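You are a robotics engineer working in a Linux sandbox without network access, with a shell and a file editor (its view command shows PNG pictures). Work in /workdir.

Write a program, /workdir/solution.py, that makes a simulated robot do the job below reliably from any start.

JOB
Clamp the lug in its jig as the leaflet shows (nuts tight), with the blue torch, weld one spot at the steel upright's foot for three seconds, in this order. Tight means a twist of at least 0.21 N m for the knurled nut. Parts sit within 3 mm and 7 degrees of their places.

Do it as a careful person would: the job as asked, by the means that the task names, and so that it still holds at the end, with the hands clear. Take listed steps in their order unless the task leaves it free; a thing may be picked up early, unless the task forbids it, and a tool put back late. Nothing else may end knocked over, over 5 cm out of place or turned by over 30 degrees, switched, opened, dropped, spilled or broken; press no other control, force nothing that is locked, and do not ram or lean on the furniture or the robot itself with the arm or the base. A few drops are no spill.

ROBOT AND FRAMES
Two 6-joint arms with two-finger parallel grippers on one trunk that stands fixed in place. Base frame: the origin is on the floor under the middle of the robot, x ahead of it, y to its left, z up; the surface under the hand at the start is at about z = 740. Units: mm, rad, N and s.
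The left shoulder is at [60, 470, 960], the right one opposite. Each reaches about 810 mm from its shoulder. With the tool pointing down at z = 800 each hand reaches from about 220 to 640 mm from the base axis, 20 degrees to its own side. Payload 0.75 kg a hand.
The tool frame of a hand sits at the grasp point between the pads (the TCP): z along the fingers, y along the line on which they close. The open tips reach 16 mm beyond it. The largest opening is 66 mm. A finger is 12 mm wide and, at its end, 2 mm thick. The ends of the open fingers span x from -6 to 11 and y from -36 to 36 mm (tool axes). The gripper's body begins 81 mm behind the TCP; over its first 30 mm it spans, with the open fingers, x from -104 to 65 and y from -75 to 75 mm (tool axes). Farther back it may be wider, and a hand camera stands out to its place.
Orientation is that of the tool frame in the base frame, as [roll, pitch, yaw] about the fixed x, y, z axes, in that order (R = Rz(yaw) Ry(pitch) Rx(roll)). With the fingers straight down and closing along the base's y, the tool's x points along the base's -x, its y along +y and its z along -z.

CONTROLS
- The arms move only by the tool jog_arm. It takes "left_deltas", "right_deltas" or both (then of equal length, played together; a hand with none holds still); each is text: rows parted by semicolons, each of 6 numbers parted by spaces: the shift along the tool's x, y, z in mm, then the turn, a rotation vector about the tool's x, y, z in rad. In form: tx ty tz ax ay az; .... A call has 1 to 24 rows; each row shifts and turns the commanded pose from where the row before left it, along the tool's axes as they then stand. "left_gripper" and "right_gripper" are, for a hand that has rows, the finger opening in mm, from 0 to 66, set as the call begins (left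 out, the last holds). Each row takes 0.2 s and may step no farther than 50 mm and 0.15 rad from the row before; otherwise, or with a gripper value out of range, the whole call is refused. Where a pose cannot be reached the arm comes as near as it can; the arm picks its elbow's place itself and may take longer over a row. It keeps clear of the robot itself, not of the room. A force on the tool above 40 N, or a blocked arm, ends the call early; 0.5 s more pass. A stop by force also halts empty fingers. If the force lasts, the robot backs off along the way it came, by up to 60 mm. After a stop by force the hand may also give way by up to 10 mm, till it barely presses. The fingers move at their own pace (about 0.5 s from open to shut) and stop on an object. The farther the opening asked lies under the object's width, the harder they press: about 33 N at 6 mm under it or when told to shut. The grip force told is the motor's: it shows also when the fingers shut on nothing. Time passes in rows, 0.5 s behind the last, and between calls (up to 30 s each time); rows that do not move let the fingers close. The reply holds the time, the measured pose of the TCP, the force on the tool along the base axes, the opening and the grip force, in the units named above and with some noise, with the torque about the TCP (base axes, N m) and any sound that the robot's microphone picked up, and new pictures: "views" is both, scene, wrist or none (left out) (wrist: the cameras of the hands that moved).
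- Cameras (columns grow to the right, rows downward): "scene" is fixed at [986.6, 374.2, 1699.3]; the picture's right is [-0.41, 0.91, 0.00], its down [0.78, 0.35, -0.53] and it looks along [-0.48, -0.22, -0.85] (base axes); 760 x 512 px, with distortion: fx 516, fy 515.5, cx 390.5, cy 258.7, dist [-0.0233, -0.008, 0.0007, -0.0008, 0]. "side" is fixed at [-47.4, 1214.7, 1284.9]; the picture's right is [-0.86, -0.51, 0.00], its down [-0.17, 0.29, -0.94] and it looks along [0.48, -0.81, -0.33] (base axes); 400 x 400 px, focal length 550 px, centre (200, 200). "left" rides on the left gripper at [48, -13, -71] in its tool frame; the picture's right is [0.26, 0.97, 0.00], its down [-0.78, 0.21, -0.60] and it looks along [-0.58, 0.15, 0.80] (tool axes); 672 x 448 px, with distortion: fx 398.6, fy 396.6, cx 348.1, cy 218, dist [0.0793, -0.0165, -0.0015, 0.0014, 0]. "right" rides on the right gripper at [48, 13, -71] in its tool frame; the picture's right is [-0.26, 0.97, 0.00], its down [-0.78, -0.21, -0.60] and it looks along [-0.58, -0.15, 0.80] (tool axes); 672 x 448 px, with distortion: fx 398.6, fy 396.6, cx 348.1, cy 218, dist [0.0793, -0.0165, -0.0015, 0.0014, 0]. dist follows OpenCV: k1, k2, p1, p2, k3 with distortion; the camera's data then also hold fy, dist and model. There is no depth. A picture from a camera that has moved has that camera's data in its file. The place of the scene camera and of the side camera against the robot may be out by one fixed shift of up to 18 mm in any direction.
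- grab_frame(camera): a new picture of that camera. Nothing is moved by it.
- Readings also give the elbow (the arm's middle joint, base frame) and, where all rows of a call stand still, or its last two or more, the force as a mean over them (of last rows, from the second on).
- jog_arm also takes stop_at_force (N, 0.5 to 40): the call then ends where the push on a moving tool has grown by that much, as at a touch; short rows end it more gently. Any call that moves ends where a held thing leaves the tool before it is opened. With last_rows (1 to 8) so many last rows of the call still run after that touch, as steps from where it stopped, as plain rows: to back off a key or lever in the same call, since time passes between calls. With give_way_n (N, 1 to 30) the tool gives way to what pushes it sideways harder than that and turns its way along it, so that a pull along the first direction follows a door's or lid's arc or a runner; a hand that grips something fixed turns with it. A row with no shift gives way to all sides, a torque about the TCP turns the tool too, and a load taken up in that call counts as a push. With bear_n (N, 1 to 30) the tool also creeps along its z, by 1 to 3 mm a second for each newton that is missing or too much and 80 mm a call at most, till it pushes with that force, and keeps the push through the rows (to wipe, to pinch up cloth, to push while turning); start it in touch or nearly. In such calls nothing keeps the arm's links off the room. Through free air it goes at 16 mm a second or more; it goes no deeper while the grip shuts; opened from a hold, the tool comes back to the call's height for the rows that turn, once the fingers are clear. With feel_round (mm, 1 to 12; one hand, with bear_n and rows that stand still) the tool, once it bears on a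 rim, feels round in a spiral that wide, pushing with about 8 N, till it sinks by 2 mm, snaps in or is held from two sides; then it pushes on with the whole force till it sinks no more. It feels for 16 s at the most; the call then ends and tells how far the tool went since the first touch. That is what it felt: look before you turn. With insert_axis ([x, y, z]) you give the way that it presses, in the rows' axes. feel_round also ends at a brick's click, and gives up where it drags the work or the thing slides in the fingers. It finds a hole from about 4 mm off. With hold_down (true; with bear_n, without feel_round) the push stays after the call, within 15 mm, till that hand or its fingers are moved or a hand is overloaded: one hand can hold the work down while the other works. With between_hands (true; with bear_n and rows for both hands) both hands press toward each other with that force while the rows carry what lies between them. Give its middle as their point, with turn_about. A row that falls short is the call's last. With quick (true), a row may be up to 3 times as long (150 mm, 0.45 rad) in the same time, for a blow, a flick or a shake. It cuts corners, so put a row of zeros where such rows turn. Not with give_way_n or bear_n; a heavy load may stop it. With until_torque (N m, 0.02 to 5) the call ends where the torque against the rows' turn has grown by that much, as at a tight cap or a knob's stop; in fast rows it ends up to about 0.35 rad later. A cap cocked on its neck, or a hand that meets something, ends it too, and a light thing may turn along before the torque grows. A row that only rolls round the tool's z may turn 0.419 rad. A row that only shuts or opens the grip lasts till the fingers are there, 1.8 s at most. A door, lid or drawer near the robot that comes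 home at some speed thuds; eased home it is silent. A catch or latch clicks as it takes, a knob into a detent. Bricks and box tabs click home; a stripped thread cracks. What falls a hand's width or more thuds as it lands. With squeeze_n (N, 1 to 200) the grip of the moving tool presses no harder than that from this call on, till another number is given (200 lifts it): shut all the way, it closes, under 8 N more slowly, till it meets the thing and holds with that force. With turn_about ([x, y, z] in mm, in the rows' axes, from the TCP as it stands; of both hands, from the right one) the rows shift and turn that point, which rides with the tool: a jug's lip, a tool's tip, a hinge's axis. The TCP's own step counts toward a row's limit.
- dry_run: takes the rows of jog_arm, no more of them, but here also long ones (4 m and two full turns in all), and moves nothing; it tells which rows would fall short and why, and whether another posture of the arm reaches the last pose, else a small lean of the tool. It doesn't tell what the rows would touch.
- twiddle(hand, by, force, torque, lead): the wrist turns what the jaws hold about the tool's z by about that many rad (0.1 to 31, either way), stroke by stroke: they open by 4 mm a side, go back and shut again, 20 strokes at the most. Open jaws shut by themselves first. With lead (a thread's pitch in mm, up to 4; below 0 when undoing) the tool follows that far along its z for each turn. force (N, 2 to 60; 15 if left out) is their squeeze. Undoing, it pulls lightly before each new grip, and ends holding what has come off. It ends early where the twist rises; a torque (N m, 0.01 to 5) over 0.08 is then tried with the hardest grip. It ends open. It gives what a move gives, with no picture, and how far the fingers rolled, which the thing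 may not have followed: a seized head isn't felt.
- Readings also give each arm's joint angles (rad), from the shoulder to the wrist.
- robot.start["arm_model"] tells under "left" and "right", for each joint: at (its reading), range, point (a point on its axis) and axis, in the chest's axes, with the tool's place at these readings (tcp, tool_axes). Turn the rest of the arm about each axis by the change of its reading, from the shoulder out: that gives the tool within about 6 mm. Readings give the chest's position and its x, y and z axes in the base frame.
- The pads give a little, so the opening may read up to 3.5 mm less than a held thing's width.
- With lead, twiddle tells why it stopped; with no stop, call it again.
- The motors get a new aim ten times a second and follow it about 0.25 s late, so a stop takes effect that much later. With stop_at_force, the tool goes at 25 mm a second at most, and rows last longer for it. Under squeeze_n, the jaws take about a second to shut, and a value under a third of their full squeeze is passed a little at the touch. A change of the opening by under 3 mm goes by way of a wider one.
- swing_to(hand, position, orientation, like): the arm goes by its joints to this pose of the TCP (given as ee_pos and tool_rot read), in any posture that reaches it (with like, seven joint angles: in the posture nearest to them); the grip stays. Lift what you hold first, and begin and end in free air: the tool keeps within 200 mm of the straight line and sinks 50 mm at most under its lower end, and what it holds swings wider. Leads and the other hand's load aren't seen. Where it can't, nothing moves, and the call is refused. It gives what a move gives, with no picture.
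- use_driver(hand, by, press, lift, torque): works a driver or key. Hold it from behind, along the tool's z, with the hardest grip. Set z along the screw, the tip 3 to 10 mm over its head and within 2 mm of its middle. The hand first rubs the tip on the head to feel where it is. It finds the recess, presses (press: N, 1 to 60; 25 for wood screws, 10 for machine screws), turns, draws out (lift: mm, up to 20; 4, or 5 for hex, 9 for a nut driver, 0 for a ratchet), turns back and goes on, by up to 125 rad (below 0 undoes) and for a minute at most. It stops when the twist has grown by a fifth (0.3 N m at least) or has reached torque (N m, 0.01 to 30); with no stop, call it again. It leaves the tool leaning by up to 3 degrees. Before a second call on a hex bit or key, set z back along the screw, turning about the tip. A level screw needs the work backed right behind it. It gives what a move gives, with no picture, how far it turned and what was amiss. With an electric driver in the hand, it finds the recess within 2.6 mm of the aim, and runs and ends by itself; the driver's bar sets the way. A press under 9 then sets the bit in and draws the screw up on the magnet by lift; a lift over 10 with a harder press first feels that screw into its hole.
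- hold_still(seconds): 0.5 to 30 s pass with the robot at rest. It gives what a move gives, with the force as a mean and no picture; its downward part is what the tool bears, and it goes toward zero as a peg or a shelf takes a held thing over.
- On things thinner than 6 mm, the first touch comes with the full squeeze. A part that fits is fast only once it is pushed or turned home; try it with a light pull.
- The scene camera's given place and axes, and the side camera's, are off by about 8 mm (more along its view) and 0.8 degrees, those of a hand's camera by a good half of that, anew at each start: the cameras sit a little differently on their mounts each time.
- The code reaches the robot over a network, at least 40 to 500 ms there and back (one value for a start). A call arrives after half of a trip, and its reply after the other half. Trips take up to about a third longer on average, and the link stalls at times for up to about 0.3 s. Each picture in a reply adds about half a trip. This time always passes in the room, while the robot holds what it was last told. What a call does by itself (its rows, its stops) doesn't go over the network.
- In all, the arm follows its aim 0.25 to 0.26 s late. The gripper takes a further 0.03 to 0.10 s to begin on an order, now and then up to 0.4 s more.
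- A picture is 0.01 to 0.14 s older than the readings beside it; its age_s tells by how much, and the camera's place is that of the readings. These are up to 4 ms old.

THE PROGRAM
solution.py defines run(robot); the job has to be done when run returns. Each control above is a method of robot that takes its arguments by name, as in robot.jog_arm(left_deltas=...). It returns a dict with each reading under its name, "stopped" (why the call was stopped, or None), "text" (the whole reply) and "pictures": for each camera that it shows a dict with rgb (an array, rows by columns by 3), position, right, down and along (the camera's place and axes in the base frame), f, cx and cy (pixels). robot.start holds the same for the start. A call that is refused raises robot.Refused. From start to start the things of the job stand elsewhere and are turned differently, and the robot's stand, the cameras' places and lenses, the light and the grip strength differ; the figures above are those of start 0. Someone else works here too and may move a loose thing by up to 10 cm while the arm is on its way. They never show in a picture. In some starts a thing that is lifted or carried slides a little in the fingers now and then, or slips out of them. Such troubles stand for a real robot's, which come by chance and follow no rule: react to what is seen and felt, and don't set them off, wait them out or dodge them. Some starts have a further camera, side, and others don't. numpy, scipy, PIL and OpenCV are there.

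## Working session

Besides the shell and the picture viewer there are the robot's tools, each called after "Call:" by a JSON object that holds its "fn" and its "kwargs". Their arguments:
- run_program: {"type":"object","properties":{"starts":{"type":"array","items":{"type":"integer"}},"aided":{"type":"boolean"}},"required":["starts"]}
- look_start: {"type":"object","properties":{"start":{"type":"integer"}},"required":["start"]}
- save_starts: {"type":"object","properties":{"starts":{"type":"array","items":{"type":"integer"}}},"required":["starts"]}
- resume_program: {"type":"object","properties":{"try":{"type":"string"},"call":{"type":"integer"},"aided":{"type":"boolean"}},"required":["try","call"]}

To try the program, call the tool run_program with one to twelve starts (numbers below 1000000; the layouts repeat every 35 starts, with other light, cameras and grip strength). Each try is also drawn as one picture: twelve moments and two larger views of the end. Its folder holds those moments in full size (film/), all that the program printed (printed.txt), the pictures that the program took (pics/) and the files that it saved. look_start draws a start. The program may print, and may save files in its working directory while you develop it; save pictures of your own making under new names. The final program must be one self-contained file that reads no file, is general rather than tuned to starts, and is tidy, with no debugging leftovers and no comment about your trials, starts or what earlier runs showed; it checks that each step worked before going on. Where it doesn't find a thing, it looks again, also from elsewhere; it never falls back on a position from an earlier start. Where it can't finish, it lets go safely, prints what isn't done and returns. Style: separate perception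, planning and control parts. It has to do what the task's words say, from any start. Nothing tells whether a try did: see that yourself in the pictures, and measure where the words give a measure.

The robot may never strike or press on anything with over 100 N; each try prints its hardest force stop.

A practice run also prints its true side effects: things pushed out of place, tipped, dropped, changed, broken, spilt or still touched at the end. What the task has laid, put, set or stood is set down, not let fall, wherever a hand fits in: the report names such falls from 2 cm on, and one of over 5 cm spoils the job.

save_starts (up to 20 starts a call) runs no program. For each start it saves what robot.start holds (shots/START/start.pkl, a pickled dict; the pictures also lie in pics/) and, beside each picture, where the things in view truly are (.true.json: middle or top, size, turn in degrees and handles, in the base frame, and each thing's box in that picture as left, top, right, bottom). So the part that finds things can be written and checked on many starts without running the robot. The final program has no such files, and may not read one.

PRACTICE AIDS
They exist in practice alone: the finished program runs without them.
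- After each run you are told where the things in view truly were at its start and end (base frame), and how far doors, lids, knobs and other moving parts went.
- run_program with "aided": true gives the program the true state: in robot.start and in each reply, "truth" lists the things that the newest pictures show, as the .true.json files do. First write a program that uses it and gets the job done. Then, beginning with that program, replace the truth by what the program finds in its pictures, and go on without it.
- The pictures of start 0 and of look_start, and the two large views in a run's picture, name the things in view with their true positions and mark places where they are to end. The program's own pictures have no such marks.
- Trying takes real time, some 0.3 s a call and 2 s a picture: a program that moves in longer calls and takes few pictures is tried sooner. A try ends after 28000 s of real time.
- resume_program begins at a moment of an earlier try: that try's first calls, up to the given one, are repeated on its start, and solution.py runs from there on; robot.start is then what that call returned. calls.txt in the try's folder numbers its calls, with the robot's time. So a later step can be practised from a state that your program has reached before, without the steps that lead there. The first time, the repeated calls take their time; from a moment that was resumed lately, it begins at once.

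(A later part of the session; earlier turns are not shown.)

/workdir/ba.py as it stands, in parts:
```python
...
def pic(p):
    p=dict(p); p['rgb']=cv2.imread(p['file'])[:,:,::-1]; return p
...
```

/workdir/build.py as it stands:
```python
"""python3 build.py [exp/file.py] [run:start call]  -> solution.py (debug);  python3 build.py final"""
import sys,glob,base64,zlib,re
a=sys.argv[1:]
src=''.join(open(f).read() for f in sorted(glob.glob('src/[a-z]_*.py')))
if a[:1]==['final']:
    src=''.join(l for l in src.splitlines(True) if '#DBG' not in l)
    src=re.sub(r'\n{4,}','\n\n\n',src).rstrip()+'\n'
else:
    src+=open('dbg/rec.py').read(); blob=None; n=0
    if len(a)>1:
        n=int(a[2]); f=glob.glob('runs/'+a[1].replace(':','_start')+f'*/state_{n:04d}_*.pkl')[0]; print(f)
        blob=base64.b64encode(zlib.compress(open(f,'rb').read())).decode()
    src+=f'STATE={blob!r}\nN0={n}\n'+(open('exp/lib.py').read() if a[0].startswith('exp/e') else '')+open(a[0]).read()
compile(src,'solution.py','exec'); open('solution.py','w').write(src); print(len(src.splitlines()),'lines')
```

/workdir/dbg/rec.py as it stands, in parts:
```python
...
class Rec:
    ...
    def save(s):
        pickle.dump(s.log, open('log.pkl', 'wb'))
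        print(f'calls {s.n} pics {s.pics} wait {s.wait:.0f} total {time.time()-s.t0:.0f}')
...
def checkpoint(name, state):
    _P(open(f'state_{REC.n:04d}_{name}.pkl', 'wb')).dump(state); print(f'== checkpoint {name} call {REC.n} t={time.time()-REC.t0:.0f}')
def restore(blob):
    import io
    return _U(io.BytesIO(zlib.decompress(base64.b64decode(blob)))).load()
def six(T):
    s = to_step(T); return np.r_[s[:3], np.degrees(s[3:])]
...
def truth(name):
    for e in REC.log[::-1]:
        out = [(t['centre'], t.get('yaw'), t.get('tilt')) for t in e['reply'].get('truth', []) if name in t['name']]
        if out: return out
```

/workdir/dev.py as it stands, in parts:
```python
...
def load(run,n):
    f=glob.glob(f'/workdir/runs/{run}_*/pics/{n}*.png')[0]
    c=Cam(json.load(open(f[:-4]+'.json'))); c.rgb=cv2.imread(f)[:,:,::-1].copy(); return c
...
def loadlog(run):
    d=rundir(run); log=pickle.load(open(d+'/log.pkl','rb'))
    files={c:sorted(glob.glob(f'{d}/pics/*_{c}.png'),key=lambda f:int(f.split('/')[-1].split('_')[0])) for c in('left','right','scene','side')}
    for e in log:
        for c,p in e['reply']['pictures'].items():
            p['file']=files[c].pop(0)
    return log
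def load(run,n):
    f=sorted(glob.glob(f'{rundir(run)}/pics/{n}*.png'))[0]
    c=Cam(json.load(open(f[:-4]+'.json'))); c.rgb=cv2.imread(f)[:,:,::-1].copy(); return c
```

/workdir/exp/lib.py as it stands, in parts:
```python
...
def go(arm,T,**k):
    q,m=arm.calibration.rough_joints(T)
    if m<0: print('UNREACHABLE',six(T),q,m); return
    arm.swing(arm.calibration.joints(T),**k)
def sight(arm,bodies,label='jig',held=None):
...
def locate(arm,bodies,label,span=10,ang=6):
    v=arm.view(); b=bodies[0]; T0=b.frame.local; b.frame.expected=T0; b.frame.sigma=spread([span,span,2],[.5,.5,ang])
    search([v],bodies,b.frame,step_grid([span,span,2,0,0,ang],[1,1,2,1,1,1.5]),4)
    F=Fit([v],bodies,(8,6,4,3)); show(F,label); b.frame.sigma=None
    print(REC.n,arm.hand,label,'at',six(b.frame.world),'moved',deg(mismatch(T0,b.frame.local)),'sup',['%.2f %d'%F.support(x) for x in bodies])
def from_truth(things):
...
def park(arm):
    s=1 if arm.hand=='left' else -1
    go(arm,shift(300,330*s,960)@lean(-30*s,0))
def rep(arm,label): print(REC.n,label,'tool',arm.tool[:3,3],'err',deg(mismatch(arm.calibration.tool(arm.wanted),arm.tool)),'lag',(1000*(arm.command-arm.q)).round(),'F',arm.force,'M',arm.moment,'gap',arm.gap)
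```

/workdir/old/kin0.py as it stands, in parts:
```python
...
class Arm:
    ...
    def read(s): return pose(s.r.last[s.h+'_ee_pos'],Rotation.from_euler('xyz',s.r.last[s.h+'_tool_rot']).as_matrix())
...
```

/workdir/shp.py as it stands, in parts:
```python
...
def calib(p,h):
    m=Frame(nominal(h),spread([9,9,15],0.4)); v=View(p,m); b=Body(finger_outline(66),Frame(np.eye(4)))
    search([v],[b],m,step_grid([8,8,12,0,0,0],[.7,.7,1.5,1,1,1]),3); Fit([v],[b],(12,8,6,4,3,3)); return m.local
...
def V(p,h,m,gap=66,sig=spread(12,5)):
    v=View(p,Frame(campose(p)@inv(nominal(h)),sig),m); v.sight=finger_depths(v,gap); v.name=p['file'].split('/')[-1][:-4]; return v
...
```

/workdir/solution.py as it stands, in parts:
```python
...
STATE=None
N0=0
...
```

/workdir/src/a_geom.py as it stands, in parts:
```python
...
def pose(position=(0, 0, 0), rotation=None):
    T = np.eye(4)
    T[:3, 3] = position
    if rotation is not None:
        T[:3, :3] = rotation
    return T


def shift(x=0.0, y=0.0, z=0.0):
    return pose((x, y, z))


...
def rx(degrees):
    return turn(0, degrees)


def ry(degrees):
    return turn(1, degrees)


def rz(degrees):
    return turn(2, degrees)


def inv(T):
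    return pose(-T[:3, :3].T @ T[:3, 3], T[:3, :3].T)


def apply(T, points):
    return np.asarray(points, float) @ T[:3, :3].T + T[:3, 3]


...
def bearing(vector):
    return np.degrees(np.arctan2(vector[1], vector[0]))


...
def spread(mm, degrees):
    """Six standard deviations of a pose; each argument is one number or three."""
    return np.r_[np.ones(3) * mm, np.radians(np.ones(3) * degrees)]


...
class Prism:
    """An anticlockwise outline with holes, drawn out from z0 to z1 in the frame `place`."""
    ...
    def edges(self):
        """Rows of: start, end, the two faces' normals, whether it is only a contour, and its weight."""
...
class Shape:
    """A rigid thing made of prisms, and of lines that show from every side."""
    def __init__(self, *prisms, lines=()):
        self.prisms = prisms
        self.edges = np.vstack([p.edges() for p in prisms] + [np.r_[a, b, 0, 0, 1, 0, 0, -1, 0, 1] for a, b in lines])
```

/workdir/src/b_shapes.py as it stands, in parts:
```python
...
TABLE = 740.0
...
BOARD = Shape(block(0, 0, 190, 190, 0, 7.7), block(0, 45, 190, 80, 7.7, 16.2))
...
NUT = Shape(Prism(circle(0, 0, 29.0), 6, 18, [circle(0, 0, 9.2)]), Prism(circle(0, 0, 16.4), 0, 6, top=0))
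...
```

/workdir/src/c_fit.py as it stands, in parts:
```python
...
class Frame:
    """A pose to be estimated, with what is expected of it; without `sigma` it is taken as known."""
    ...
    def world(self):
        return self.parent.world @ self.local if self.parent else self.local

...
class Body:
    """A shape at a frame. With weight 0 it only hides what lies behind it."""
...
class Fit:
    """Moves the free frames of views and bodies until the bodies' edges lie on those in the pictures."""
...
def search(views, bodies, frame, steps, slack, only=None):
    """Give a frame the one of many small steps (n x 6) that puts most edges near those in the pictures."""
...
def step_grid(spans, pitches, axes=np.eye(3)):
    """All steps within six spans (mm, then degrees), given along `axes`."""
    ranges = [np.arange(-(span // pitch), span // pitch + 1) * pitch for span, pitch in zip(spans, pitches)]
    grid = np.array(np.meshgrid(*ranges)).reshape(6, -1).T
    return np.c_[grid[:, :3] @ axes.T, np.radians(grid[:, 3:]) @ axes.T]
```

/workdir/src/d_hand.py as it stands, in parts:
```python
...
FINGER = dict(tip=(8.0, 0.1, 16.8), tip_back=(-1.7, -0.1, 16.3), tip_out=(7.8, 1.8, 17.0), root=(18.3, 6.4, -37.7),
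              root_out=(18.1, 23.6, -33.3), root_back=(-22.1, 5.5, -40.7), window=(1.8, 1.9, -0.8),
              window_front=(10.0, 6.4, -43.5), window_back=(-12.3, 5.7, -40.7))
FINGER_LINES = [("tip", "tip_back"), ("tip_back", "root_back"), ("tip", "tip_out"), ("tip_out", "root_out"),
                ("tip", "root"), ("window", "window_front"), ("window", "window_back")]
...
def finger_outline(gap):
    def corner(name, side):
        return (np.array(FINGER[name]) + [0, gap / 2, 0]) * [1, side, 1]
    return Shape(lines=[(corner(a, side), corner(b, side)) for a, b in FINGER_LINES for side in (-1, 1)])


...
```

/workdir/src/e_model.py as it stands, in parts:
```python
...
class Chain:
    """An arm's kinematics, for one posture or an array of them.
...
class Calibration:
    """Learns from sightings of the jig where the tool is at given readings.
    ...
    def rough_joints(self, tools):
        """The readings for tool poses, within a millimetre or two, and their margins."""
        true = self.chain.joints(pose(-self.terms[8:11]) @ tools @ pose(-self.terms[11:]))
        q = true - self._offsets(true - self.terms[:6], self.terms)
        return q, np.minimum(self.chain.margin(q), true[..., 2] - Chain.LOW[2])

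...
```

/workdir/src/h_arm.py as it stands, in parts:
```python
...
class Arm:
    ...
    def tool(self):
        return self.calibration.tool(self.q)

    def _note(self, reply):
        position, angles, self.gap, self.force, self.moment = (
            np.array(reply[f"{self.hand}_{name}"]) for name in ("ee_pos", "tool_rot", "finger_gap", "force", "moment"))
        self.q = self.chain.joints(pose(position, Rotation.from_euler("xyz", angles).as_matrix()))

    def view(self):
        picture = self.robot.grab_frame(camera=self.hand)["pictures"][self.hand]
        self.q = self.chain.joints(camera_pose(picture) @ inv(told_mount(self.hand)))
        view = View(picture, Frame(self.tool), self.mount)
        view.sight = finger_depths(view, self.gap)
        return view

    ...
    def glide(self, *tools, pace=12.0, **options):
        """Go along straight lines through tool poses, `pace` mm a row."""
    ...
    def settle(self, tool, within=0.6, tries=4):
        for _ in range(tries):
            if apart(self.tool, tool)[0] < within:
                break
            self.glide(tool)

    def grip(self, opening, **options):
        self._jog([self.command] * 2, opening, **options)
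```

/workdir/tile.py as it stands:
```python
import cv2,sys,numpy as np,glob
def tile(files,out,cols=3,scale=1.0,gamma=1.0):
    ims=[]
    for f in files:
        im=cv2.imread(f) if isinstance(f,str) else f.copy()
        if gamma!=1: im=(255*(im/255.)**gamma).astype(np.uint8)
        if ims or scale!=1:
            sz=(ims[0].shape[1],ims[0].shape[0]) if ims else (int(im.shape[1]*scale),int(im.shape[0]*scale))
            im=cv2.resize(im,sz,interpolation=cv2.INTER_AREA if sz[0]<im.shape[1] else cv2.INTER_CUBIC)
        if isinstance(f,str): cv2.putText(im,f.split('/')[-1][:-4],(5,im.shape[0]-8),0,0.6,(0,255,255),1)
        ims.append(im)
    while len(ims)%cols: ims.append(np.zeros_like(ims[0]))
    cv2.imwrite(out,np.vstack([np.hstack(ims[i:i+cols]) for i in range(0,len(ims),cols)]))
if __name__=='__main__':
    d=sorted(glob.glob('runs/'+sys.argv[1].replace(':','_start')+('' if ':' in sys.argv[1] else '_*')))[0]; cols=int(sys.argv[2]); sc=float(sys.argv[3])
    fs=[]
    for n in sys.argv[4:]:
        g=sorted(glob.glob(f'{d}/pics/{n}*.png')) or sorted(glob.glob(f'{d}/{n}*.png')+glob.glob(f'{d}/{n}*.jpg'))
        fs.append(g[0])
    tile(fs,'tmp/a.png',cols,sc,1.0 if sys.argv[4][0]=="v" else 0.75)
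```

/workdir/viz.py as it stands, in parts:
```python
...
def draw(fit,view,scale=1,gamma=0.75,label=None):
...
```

View /workdir/tmp/a.png

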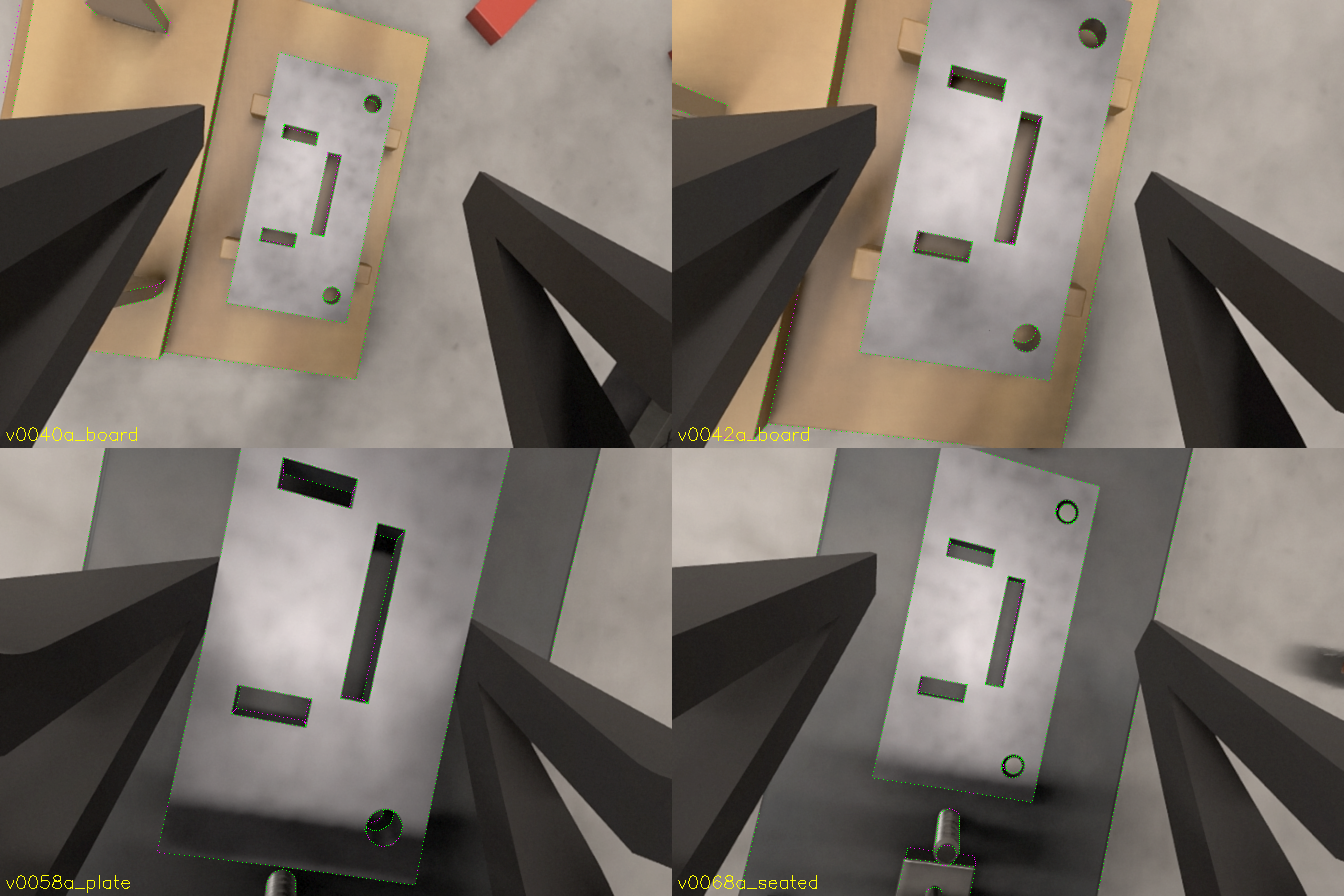

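```bash
cd /workdir; cat > tmp/f.py <<'E'
from shp import *
log=loadlog('005:17')
ims=[]
last=None
mr=calib(pic(log[0]['reply']['pictures']['right']),'right')
def box(x0,x1,y0,y1,z0,z1): return Prism([(x0,y0),(x1,y0),(x1,y1),(x0,y1)],z0,z1)
BODY=Shape(box(-33,33,-52,52,-111,-81),box(-114,-70,-21,21,-125,-96),box(40,65,-26,0,-100,-71),box(-30,30,-30,30,-200,-111))
for e in log[:20]:
    r=e['reply']
    if 'left_ee_pos' in r: last=r
    if 'right' in r['pictures'] and e['name']!='start':
        p=pic(r['pictures']['right']); v=V(p,'right',mr,66,None)
        T=pose(last['left_ee_pos'],Rotation.from_euler('xyz',last['left_tool_rot']).as_matrix()); fr=Frame(T,spread(20,6))
        b=Body(finger_outline(last['left_finger_gap']),fr)
        search([v],[b],fr,step_grid([24,24,24,4,4,4],[4,4,4,4,4,4]),6)
        Fit([v],[b],(12,8,6,4)); fr.sigma=None
        F=Fit([v],[b,Body(BODY,fr)],(3,))
        ims.append(draw(F,v,gamma=.55,label=v.name))
tile(ims[1:7],'tmp/a.png',3,0.9)
E
python3 - < tmp/f.py
```

```text
(no output)
```

View /workdir/tmp/a.png

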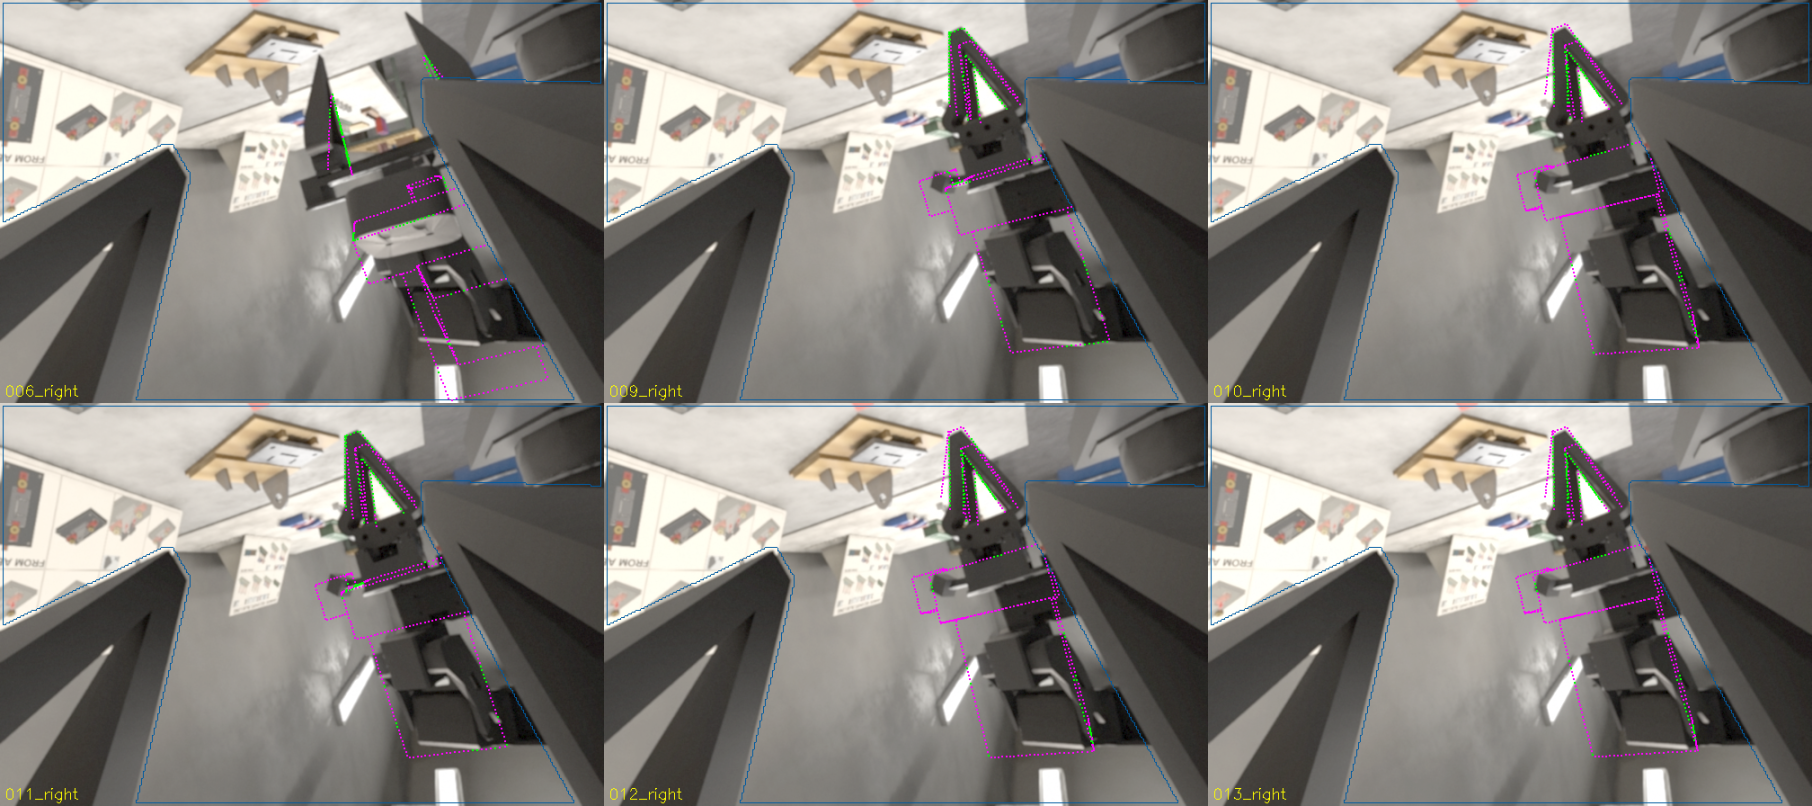

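```bash
cd /workdir; cat > src/g_plan.py <<'E'
# ======================================================================================
# Planning: grasps, reach and clearance
# ======================================================================================

PAD = np.array([3.0, 0.0, 14.0])  # where the fingertips pinch, in the tool frame


def hand_at(point, heading, lean, flipped, tilt=0.0):
    """The tool pose that pinches at a point, its fingers leaning from straight down toward a heading.

    A flipped hand has its camera on top. `tilt` raises the finger on the heading's left.
    """
    return pose(point) @ rz(heading) @ rx(tilt) @ ry(180 - lean) @ rz(180 * flipped) @ pose(-PAD)


def hand_points(gap):
    """Points on the outside of a hand, in the tool frame."""
    finger = [np.linspace(FINGER[a], FINGER[b], 5) for a, b in FINGER_LINES[1:2] + FINGER_LINES[3:5]]
    finger += [[(25, 8, -49), (25, 28, -49), (-30, 8, -63), (-30, 30, -63), (22, 42, -81), (-35, 42, -81)]]
    body = [(x, y, z) for y in (0, 22) for x, z in ((40, -66), (58, -66), (65, -81), (-65, -88), (-105, -96),
                                                    (-114, -116))]
    body += [(x, y, z) for x, y in ((-35, 30), (35, 30)) for z in (-140, -200)] + [(22, 52, -81), (-35, 52, -81)]
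    half = np.vstack([np.vstack(finger) + [0, gap / 2, 0], body])
    return np.vstack([half, half * [1, -1, 1]])


def clearance(tools, gap, bodies):
    """For each tool pose, the room between the hand and the table or the bodies.

    Parts of the hand far from the fingertips count as nearer than they are.
    """
    local = hand_points(gap)
    points = local @ np.swapaxes(tools[..., :3, :3], -1, -2) + tools[..., None, :3, 3]
    room = points[..., 2] - TABLE
    for body in bodies:
        near = np.linalg.norm(points - body.frame.world[:3, 3], axis=-1) < body.shape.size + 30
        for prism in body.shape.prisms:
            inside = apply(inv(body.frame.world @ prism.place), points[near])
            beyond = np.maximum(prism.low - inside, inside - prism.high)
            room[near] = np.minimum(room[near], np.linalg.norm(beyond.clip(0), axis=1) + beyond.max(1).clip(None, 0))
    return (room - 0.06 * np.linalg.norm((local - PAD)[:, ::2], axis=1)).min(-1)


E
python3 - <<'E'
s=open('/workdir/src/a_geom.py').read()
s=s.replace("""for a, b in lines])
""","""for a, b in lines])
        self.size = np.linalg.norm(self.edges[:, :3], axis=1).max()
""")
open('/workdir/src/a_geom.py','w').write(s)
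E
cat > al.py <<'E'
from dev import *
from viz import *
from tile import tile
import time
for _f in sorted(glob.glob('/workdir/src/[a-z]_*.py'))+['/workdir/dbg/rec.py','/workdir/exp/lib.py']: exec(compile(open(_f).read(),_f,'exec'))
def pic(p):
    p=dict(p); p['rgb']=cv2.imread(p['file'])[:,:,::-1]; return p
def start(s): return pickle.load(open(f'/workdir/shots/{s}/start.pkl','rb'))
def things(s):
    out={}
    for f in sorted(glob.glob(f'/workdir/shots/{s}/pics/*.true.json')):
        for t in json.load(open(f))['things']: out[t['name'],tuple(t['centre'])]=t
    return list(out.values())
_s=start(0); CAL={h:Calibration(Chain(_s['arm_model'][h],_s['chest position'])) for h in('left','right')}
E
cat > tmp/f.py <<'E'
from al import *
def cands(pts,heads,leans,tilts):
    P=[(p,h,l,f,t) for p in pts for h in heads for l in leans for f in(0,1) for t in tilts]
    return P,np.array([hand_at(*p) for p in P])
def ok(h,T,G,gap,bodies,up):
    m=np.minimum(CAL[h].rough_joints(T@G)[1],CAL[h].rough_joints(shift(0,0,up)@T@G)[1])
    g=m>0.03
    if g.any(): g[g]=clearance((T@G)[g],gap,bodies)>0.3
    return g
K=dict(plate=(cands([(0,0,6.5)],(0,180),range(0,56,5),(0,-5,5,-10,10,-15,15)),66,40),
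 clamp=(cands([(-4,0,8)],(0,180),range(0,61,5),(0,-5,5,-10,10,-15,15)),34,30),
 upright=(cands([(0,0,57),(0,0,28)],(0,180),range(0,66,5),(0,-5,5,-10,10)),22,30),
 gusset=(cands([(0,-3,20)],(90,-90),range(0,66,5),(0,-5,5,-10,10)),18,20))
def best(P,g):
    if not g.any(): return '   --   '
    i=min(np.flatnonzero(g),key=lambda i:abs(P[i][4])*10+abs(P[i][2]-30)*.1+(1-P[i][3])*8); p=P[i]
    return '%+3d%s%+3d '%(p[2]*(1 if p[1] in(0,-90) else -1),'uf'[p[3]],p[4])
rows=[]
for s in range(35):
    W=from_truth(things(s))
    if 'jig' not in W: print(s,'no torch'); continue
    jig=W['jig'][0]; J=jig.frame.local; allb=[b for k in W if k!='torch' for b in W[k]]
    line='%2d %4d %3d b%4d '%(s,J[0,3],J[1,3],bearing(W['board'][0].frame.local[:,0]))
    def job(kind,b,seat,move=True):
        (P,G),gap,up=K[kind]; oth=[x for x in allb if x is not b]
        pick=ok('left',b.frame.world,G,gap,oth,up); pl=ok('left',J@seat,G,gap,oth,up); pr=ok('right',J@seat,G,gap,oth,up)
        if move: b.frame=Frame(J@seat)
        return best(P,pick&pl)+('' if (pick&pl).any() else 'L'*int(pl.any())+'R'*int(pr.any())).ljust(2)
    line+='|P '+job('plate',W['plate'][0],shift(0,0,20))+'|C '
    for c in W['clamp']:
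        for e in(180,0): line+=job('clamp',c,rz(e)@shift(78,0,28),False)
    for c,e in zip(W['clamp'],(0,180)): c.frame=Frame(J@rz(e)@shift(78,0,28)); allb.append(Body(NUT,Frame(J@rz(e)@shift(74,0,40))))
    line+='|U '+job('upright',W['upright'][0],shift(0,-6,28))+'|G '
    for g,x in zip(W['gusset'][::-1],(25,-25)): line+=job('gusset',g,shift(x,12,28))
    rows.append((J[1,3],J[0,3],line))
for r in sorted(rows): print(r[2])
E
python3 - < tmp/f.py
```

```text
Traceback (most recent call last):
  File "<stdin>", line 20, in <module>
  File "/workdir/exp/lib.py", line 29, in from_truth
    bd=W['board'][0].frame
       ~^^^^^^^^^
KeyError: 'board'
```

```bash
cd /workdir; python3 - <<'E'
from al import *
from collections import Counter
for s in range(35):
    c=Counter(t['name'] for t in things(s))
    if sum(c.values())!=11: print(s,dict(c))
E
```

```text
1 {'slotted plate': 1, 'steel upright': 1, 'gusset': 2, 'strap clamp': 2, 'knurled nut': 2, 'blue torch': 1, 'blue torch trigger': 1, 'blue torch hose': 1, 'slotted board': 1}
2 {'slotted plate': 1, 'steel upright': 1, 'gusset': 2, 'strap clamp': 2, 'knurled nut': 2, 'blue torch': 1, 'blue torch trigger': 1}
9 {'slotted plate': 1, 'steel upright': 1, 'gusset': 2, 'strap clamp': 2, 'knurled nut': 2, 'blue torch': 1, 'blue torch trigger': 1}
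11 {'slotted plate': 1, 'steel upright': 1, 'gusset': 2, 'strap clamp': 2, 'knurled nut': 2, 'blue torch': 1, 'blue torch trigger': 1}
12 {'slotted plate': 1, 'steel upright': 1, 'gusset': 2, 'strap clamp': 2, 'knurled nut': 2, 'blue torch': 1, 'blue torch trigger': 1}
22 {'slotted plate': 1, 'steel upright': 1, 'gusset': 2, 'strap clamp': 2, 'knurled nut': 2, 'blue torch': 1, 'blue torch trigger': 1, 'slotted board': 1, 'leaflet': 1}
23 {'slotted plate': 1, 'steel upright': 1, 'gusset': 2, 'strap clamp': 2, 'knurled nut': 2, 'blue torch': 1, 'slotted board': 1, 'blue torch trigger': 1, 'leaflet': 1}
30 {'slotted plate': 1, 'steel upright': 1, 'gusset': 2, 'strap clamp': 2, 'knurled nut': 2, 'blue torch': 1, 'blue torch trigger': 1}
32 {'slotted plate': 1, 'steel upright': 1, 'gusset': 2, 'strap clamp': 2, 'knurled nut': 2, 'blue torch': 1, 'blue torch trigger': 1}
34 {'slotted plate': 1, 'steel upright': 1, 'gusset': 2, 'strap clamp': 2, 'knurled nut': 2, 'blue torch': 1, 'blue torch trigger': 1, 'slotted board': 1, 'leaflet': 1}
```

```bash
cd /workdir; python3 - <<'E'
s=open('/workdir/exp/lib.py').read()
s=s.replace("    bd=W['board'][0].frame\n","    bd=W.setdefault('board',[Body(BOARD,Frame(W['plate'][0].frame.local@shift(0,50,-20)))])[0].frame\n")
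open('/workdir/exp/lib.py','w').write(s)
E
python3 - < tmp/f.py
```

```text
 2  445 -81 b -82 |P    --   R |C -30f +0      --   R -30f +0      --   R |U +30f-10   |G    --   LR   --   LR
 8  445 -81 b -71 |P    --   R |C -10f-10      --   R -30f +0      --   R |U +45f -5   |G    --   LR+25f +0   
13  445 -81 b -54 |P    --   R |C -30f +0      --   R    --   LR   --   R |U +45f -5   |G +35f +0   +30f +0   
19  545 -81 b -68 |P    --   R |C    --   LR   --   R    --   LR   --   R |U    --   R |G    --        --   L 
16  445 -80 b -84 |P    --   R |C -30f +0      --   R    --   LR   --   R |U    --   LR|G    --   LR+20f +0   
31  445 -80 b -83 |P    --   R |C -30f +0      --   R    --   LR   --   R |U    --   LR|G +30f +5   +30f +0   
24  445 -31 b-128 |P +35f +0   |C -30f +0   +40u -5   +10f+15      --   LR|U +30f +0   |G +30f +0   +30f +0   
 1  495 -31 b -73 |P +40f +0   |C -20f +0      --   R -10f-15      --   R |U +40f +0   |G +35u +0   +30f +0   
 3  495 -31 b -82 |P +40f +0   |C -30f +0      --   R    --   LR   --   R |U +30f -5   |G    --   L +15f +5   
 7  495 -31 b-104 |P +40f +0   |C -25f +0      --   R    --   LR   --   R |U +30f -5   |G +25f+10   +25f +0   
10  495 -31 b-117 |P +40f +0   |C -10f +0      --   R    --   LR   --   R |U +40f +0   |G    --   L    --   L 
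11  495 -31 b-119 |P +40f +0   |C -30f +0      --   R    --   LR   --   R |U +40f +0   |G    --   L    --   L 
18  495 -31 b-111 |P +40f +0   |C -30f +0      --   R -30f +0      --   R |U +40f +0   |G    --   L    --   L 
26  495 -31 b -76 |P +40f +0   |C -25f +0      --   R    --   LR   --   R |U +40f +0   |G    --   L +20u +0   
27  495 -31 b-123 |P +40f +0   |C -25f +0      --   R -30f +0      --   R |U +40f +0   |G +35f +0   +30f +0   
30  495 -31 b -72 |P +40f +0   |C -30f +0      --   R -30f +0      --   R |U +40f +0   |G    --   L +15f +5   
15  445 -30 b-128 |P +35f +0   |C -25f +0   +35f -5   -20f +0   +35f -5   |U +30f +0   |G +25f +0   +20f +0   
 4  495 -30 b -78 |P +40f +0   |C -25f -5      --   R    --   LR   --   R |U +40f +0   |G +25f +5   +30f +0   
 5  495 -30 b -53 |P    --   LR|C -30f +0      --   R -30f +0      --   R |U +35f +0   |G +35f +0   +30f +0   
21  445  19 b-103 |P +35f +0   |C -30f +0   +30f +0      --   LR   --   LR|U +25u +0   |G +30f +0   +30f +0   
22  445  19 b -88 |P +35f +0   |C -30f +0   +30f +0   -30f +0   +25f +0   |U +30f +0   |G +15f +0   +20f +0   
23  445  19 b -56 |P +35f +0   |C -30f +0   +30f +0   +20f +0   +30f +0   |U +30f +0   |G +30f +0   +30f +0   
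25  445  19 b-123 |P +35f +0   |C -30f +0   +30f +0   -30f +0   +30f +0   |U +30f +0   |G +30f +0   +30f +0   
34  445  19 b -89 |P +35f +0   |C -30f +0   +15f -5   -30f +0   +30f +0   |U +20u +0   |G +30f +0   +30f +0   
 0  495  19 b-123 |P +35f +0   |C -30f +0   +40u +0   -20f +0      --   LR|U +30f +0   |G +30f +0   +30f +0   
 6  495  19 b -89 |P +35f +0   |C -30f +0   +40u +0    +5f +0   +40u +0   |U +30u +0   |G +15f +5   +15f +0   
28  495  19 b-129 |P +35f +0   |C -20f +0   +30f -5   -30f +0      --   LR|U +30f +0   |G    --   L    --   L 
33  495  19 b-104 |P +35f +0   |C -30f +0   +40u +0   -15f+10   +30f-10   |U +25f +0   |G +30f +0   +30f +0   
 9  545  19 b-121 |P +35f +0   |C -30f +0      --   L -30f +0      --   L |U +30f +0   |G +25u+10   +20f +0   
14  545  19 b-109 |P +35f +0   |C -30f +0      --   L -30f +0      --   L |U +30f +0   |G +30f+10   +30f +0   
32  545  19 b-102 |P +35f +0   |C -30f +0      --   L    --   LR   --   L |U +30f +0   |G    --   L    --   L 
17  445  20 b -67 |P +35f +0   |C -30f +0   +30f +0   -30f +0   +30f +0   |U +30f +0   |G +20f +0   +30f +0   
20  445  20 b -61 |P +35f +0   |C -30f +0   +15f -5   +20f +0   +30f +0   |U +30f +0   |G +30f +0   +30f +0   
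12  545  20 b -67 |P +35f +0   |C -30f +0      --   L -30f +0      --   L |U +30f +0   |G    --   L +20f +0   
29  545  20 b -92 |P +35f +0   |C -30f +0      --   L -30f +0      --   L |U +30u +0   |G    --   L +10f+10   
```

```bash
cd /workdir; cat >> exp/lib.py <<'E'
def pick(A,b,G,opening,ctx,label,**k):
    T=A.tool.copy(); T[2,3]=max(T[2,3],880); A.glide(T,pace=30)
    go(A,shift(0,0,100)@b.frame.world@G,opening=66); locate(A,ctx,label)
    go(A,shift(0,0,35)@b.frame.world@G); locate(A,ctx,label,4,2)
    T=b.frame.world@G
    A.glide(shift(0,0,22)@T,opening=opening,pace=4); A.glide(shift(0,0,3)@T,pace=3); rep(A,'over')
    A.glide(T,pace=1); A.settle(T,1.0); rep(A,'down')
    H=inv(A.tool)@b.frame.world
    A.grip(0,**k); rep(A,'shut'); print(REC.last[A.hand+'_finger_force'])
    A.glide(shift(0,0,20)@T,pace=4); rep(A,'up'); A.glide(shift(0,0,100)@T,pace=25); rep(A,'up')
    H[1,3]=inv(G)[1,3]
    b.frame=Frame(H,spread(1.5,[2,4,2])); print('H',six(H))
def hover(A,b,seat,entry,ctx,label):
    go(A,shift(0,0,80)@seat@inv(b.frame.local))
    for z in (20,4):
        A.glide(shift(0,0,entry+z)@seat@inv(b.frame.local),pace=z/2); rep(A,'hover'); sight(A,ctx,label,b); print(truth(label))
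def lower(A,b,seat,zs,entry):
    T=seat@inv(b.frame.local)
    for z in zs:
        A.glide(shift(0,0,z)@T,pace=.7,free=z>entry); rep(A,f'z{z}')
def release(A,b,seat,opening,ctx,label):
    T=seat@inv(b.frame.local)
    A.grip(opening); rep(A,'open'); A.glide(shift(0,0,45)@T); A.grip(66); b.frame=Frame(seat); locate(A,[b]+ctx,label+'_seated',4,3); print(truth(label))
E
cat > exp/e4.py <<'E'
def run(robot):
    r=Rec(robot,N0)
    try:
        L,R,W=restore(STATE); jig=W['jig'][0]; J=jig.frame.local; ctx=[jig]+W['plate']; W['plate'][0].frame=Frame(J@shift(0,0,20))
        for c,e,h in zip(W['clamp'][::-1],(0,180),(0,180)):
            seat=J@rz(e)@shift(78,0,28)
            pick(L,c,hand_at((-4,0,8),h,35,1),36,[c],'clamp')
            hover(L,c,seat,19.5,ctx,'clamp'); checkpoint('clamphover',(L,R,W))
            lower(L,c,seat,(21,18,15,12,9,6,2,-1),20)
            release(L,c,seat,34,ctx,'clamp'); c.frame=Frame(seat); ctx.append(c)
        park(L); checkpoint('clamps',(L,R,W))
        n=W['nut'][0]; n.frame.local=pose(n.frame.local[:3,3])@rz(50)
        seat=J@shift(-74,0,40)@rz(57)
        pick(R,n,hand_at((0,0,11),0,0,0),44,[n],'nut')
        hover(R,n,seat,7.5,ctx,'nut'); checkpoint('nuthover',(L,R,W))
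        lower(R,n,seat,(9,7,5,3),8); sight(R,ctx,'nut',n); print(truth('nut'))
        checkpoint('nuton',(L,R,W))
        for i in range(2):
            x=r.twiddle(hand='right',by=6.28,force=10,lead=1.25); print(x['text'][:x['text'].find('left_ee_pos')],{k:v for k,v in x.items() if k not in('text','truth','pictures') and not k.startswith(('left','chest'))}); R._note(x); rep(R,'tw'); R.view(); print(truth('nut'))
    except Exception: traceback.print_exc()
    finally: r.save()
E
python3 build.py exp/e4.py 006:17 68
```

```text
runs/006_start17/state_0068_plate.pkl
944 lines
```

Call:
{"fn": "resume_program", "kwargs": {"try": "006_start17", "call": 68, "aided": true}}

```text
start 17: the program ran to its end; ended at 303 s after 94 calls; force stops 0; side effects: lj strap0 is still touched; picture: runs/007_start17/film.png
truly, at the start (base frame, mm): slotted plate middle [457.0, 350.0, 764.0], turned -67.0 degrees; steel upright middle [521.0, 442.0, 785.0], turned 23.0 degrees; gusset middle [545.0, 387.0, 771.0], turned -67.0 degrees; strap clamp middle [310.0, 138.0, 746.0], turned -113.0 degrees; gusset middle [568.0, 332.0, 771.0], turned -67.0 degrees; strap clamp middle [427.0, 191.0, 746.0], turned -99.0 degrees; knurled nut middle [329.0, -168.0, 749.0], turned 115.0 degrees; knurled nut middle [342.0, -290.0, 749.0], turned -162.0 degrees; blue torch middle [465.0, -260.0, 796.0], turned -90.0 degrees; blue torch trigger middle [465.0, -260.0, 835.0], slid to -0.0 (shut 0.0, open 5.0); slotted board middle [503.0, 369.0, 750.0], turned -67.0 degrees
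truly, at the end (base frame, mm): slotted plate middle [445.0, 20.0, 764.0], turned 0.0 degrees; steel upright middle [521.0, 442.0, 785.0], turned 23.0 degrees; gusset middle [545.0, 387.0, 771.0], turned -67.0 degrees; strap clamp middle [368.0, 21.0, 774.0], turned 180.0 degrees; gusset middle [568.0, 332.0, 771.0], turned -67.0 degrees; strap clamp middle [522.0, 20.0, 774.0], turned 0.0 degrees; knurled nut middle [372.0, 20.0, 795.0], turned -17.0 degrees; knurled nut middle [342.0, -290.0, 749.0], turned -162.0 degrees; blue torch middle [465.0, -260.0, 796.0], turned -90.0 degrees; blue torch trigger middle [465.0, -260.0, 835.0], slid to -0.0 (shut 0.0, open 5.0); slotted board middle [503.0, 369.0, 750.0], turned -67.0 degrees
truly, parts that move: blue torch trigger slides from 0 (shut) to 5 (open) mm: -0 at the start, -0 to -0 on the way, -0 at the end
oint nuthover call 153 t=127
154 z9 tool [373.38  23.75 815.07] err [ 0.78  0.97  1.6  -0.2  -0.15 -0.02] lag [ -4. -11.  22.   0. -20.  -5.] F [-3.  -5.1  0.1] M [-0.01 -0.05 -0.04] gap 29.0
155 z7 tool [373.51  23.4  810.42] err [ 0.92  0.62 -1.06  0.09 -0.34  0.03] lag [ -5. -11.  18.   2.  -6.  -5.] F [5.9 9.  4.2] M [-0.17  0.16 -0.07] gap 29.0
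156 z5 tool [373.62  23.4  810.42] err [ 1.03  0.62  0.94  0.33 -0.29  0.14] lag [-3. -5. 13. -1. -3. -1.] F [4.7 9.8 5. ] M [-0.22  0.08 -0.14] gap 29.0
157 z3 tool [373.61  23.42 810.45] err [ 1.01  0.64  2.97  0.14 -0.16  0.16] lag [ -3.  -7.  25.  -1. -17.   8.] F [-1.7 -2.4  4.8] M [-0.06 -0.01  0.01] gap 29.0
158 right nut doubt 0.2 0.12 moved [ 0.1  -0.21 -0.04  0.05  0.11 -0.08] sup 0.77 205 sd [0.11 0.09 0.1  0.1  0.11 0.05] 0.4s
    held [   3.48   -0.24   24.76   -0.46 -178.37    0.12] sup 0.58 183 world [372.33  20.48 785.74  -0.06   0.75  57.31]
[([372.0, 20.0, 795.0], 121.0, 0), ([342.0, -290.0, 749.0], -162.0, 0)]
== checkpoint nuton call 158 t=132
time: 273.2
 {'stopped': 'the arm has no room for the strokes', 'time': 273.2, 'right_ee_pos': [368.1, 21.7, 801.9], 'right_tool_rot': [3.119, -0.032, 1.107], 'right_force': [-3.2, -5.5, -0.7], 'right_moment': [0.06, -0.09, -0.01], 'right_finger_gap': 29.2, 'right_finger_force': 8.8, 'right_joint angles': [1.018, 0.984, 0.0, 0.838, -0.019, 1.285, 3.058], 'right_elbow': [209.0, -229.0, 1076.1], 'fingers rolled': 2.67, 'strokes': 5}
159 tw tool [369.04  15.72 802.74] err [  -3.59   -6.97   -4.7    -0.84    2.47 -175.1 ] lag [    4.    24.   -63.   -21.    29. -3041.] F [-3.2 -5.5 -0.7] M [ 0.06 -0.09 -0.01] gap 29.2
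[([372.0, 20.0, 795.0], -17.0, 0), ([342.0, -290.0, 749.0], -162.0, 0)]
time: 302.9
 {'stopped': 'the force on the tool changed by as much as was asked; the commanded pose is now the measured one', 'time': 302.9, 'right_ee_pos': [369.3, 21.8, 794.9], 'right_tool_rot': [3.131, -0.012, 1.1], 'right_force': [0.8, 1.8, 0.9], 'right_moment': [0.08, -0.04, 0.0], 'right_finger_gap': 66.0, 'right_finger_force': 0.1, 'right_joint angles': [1.012, 1.021, 0.0, 0.789, -0.009, 1.318, 3.056], 'right_elbow': [212.1, -227.3, 1066.0], 'fingers rolled': 0.0, 'strokes': 0}
161 tw tool [370.21  15.96 795.93] err [  -2.42   -6.74  -11.52   -2.65    1.5  -175.43] lag [    9.   -13.   -15.   -31.    -4. -3039.] F [0.8 1.8 0.9] M [ 0.08 -0.04  0.  ] gap 66.0
[([372.0, 20.0, 795.0], -17.0, 0), ([342.0, -290.0, 749.0], -162.0, 0)]
calls 162 pics 18 wait 157 total 163
```

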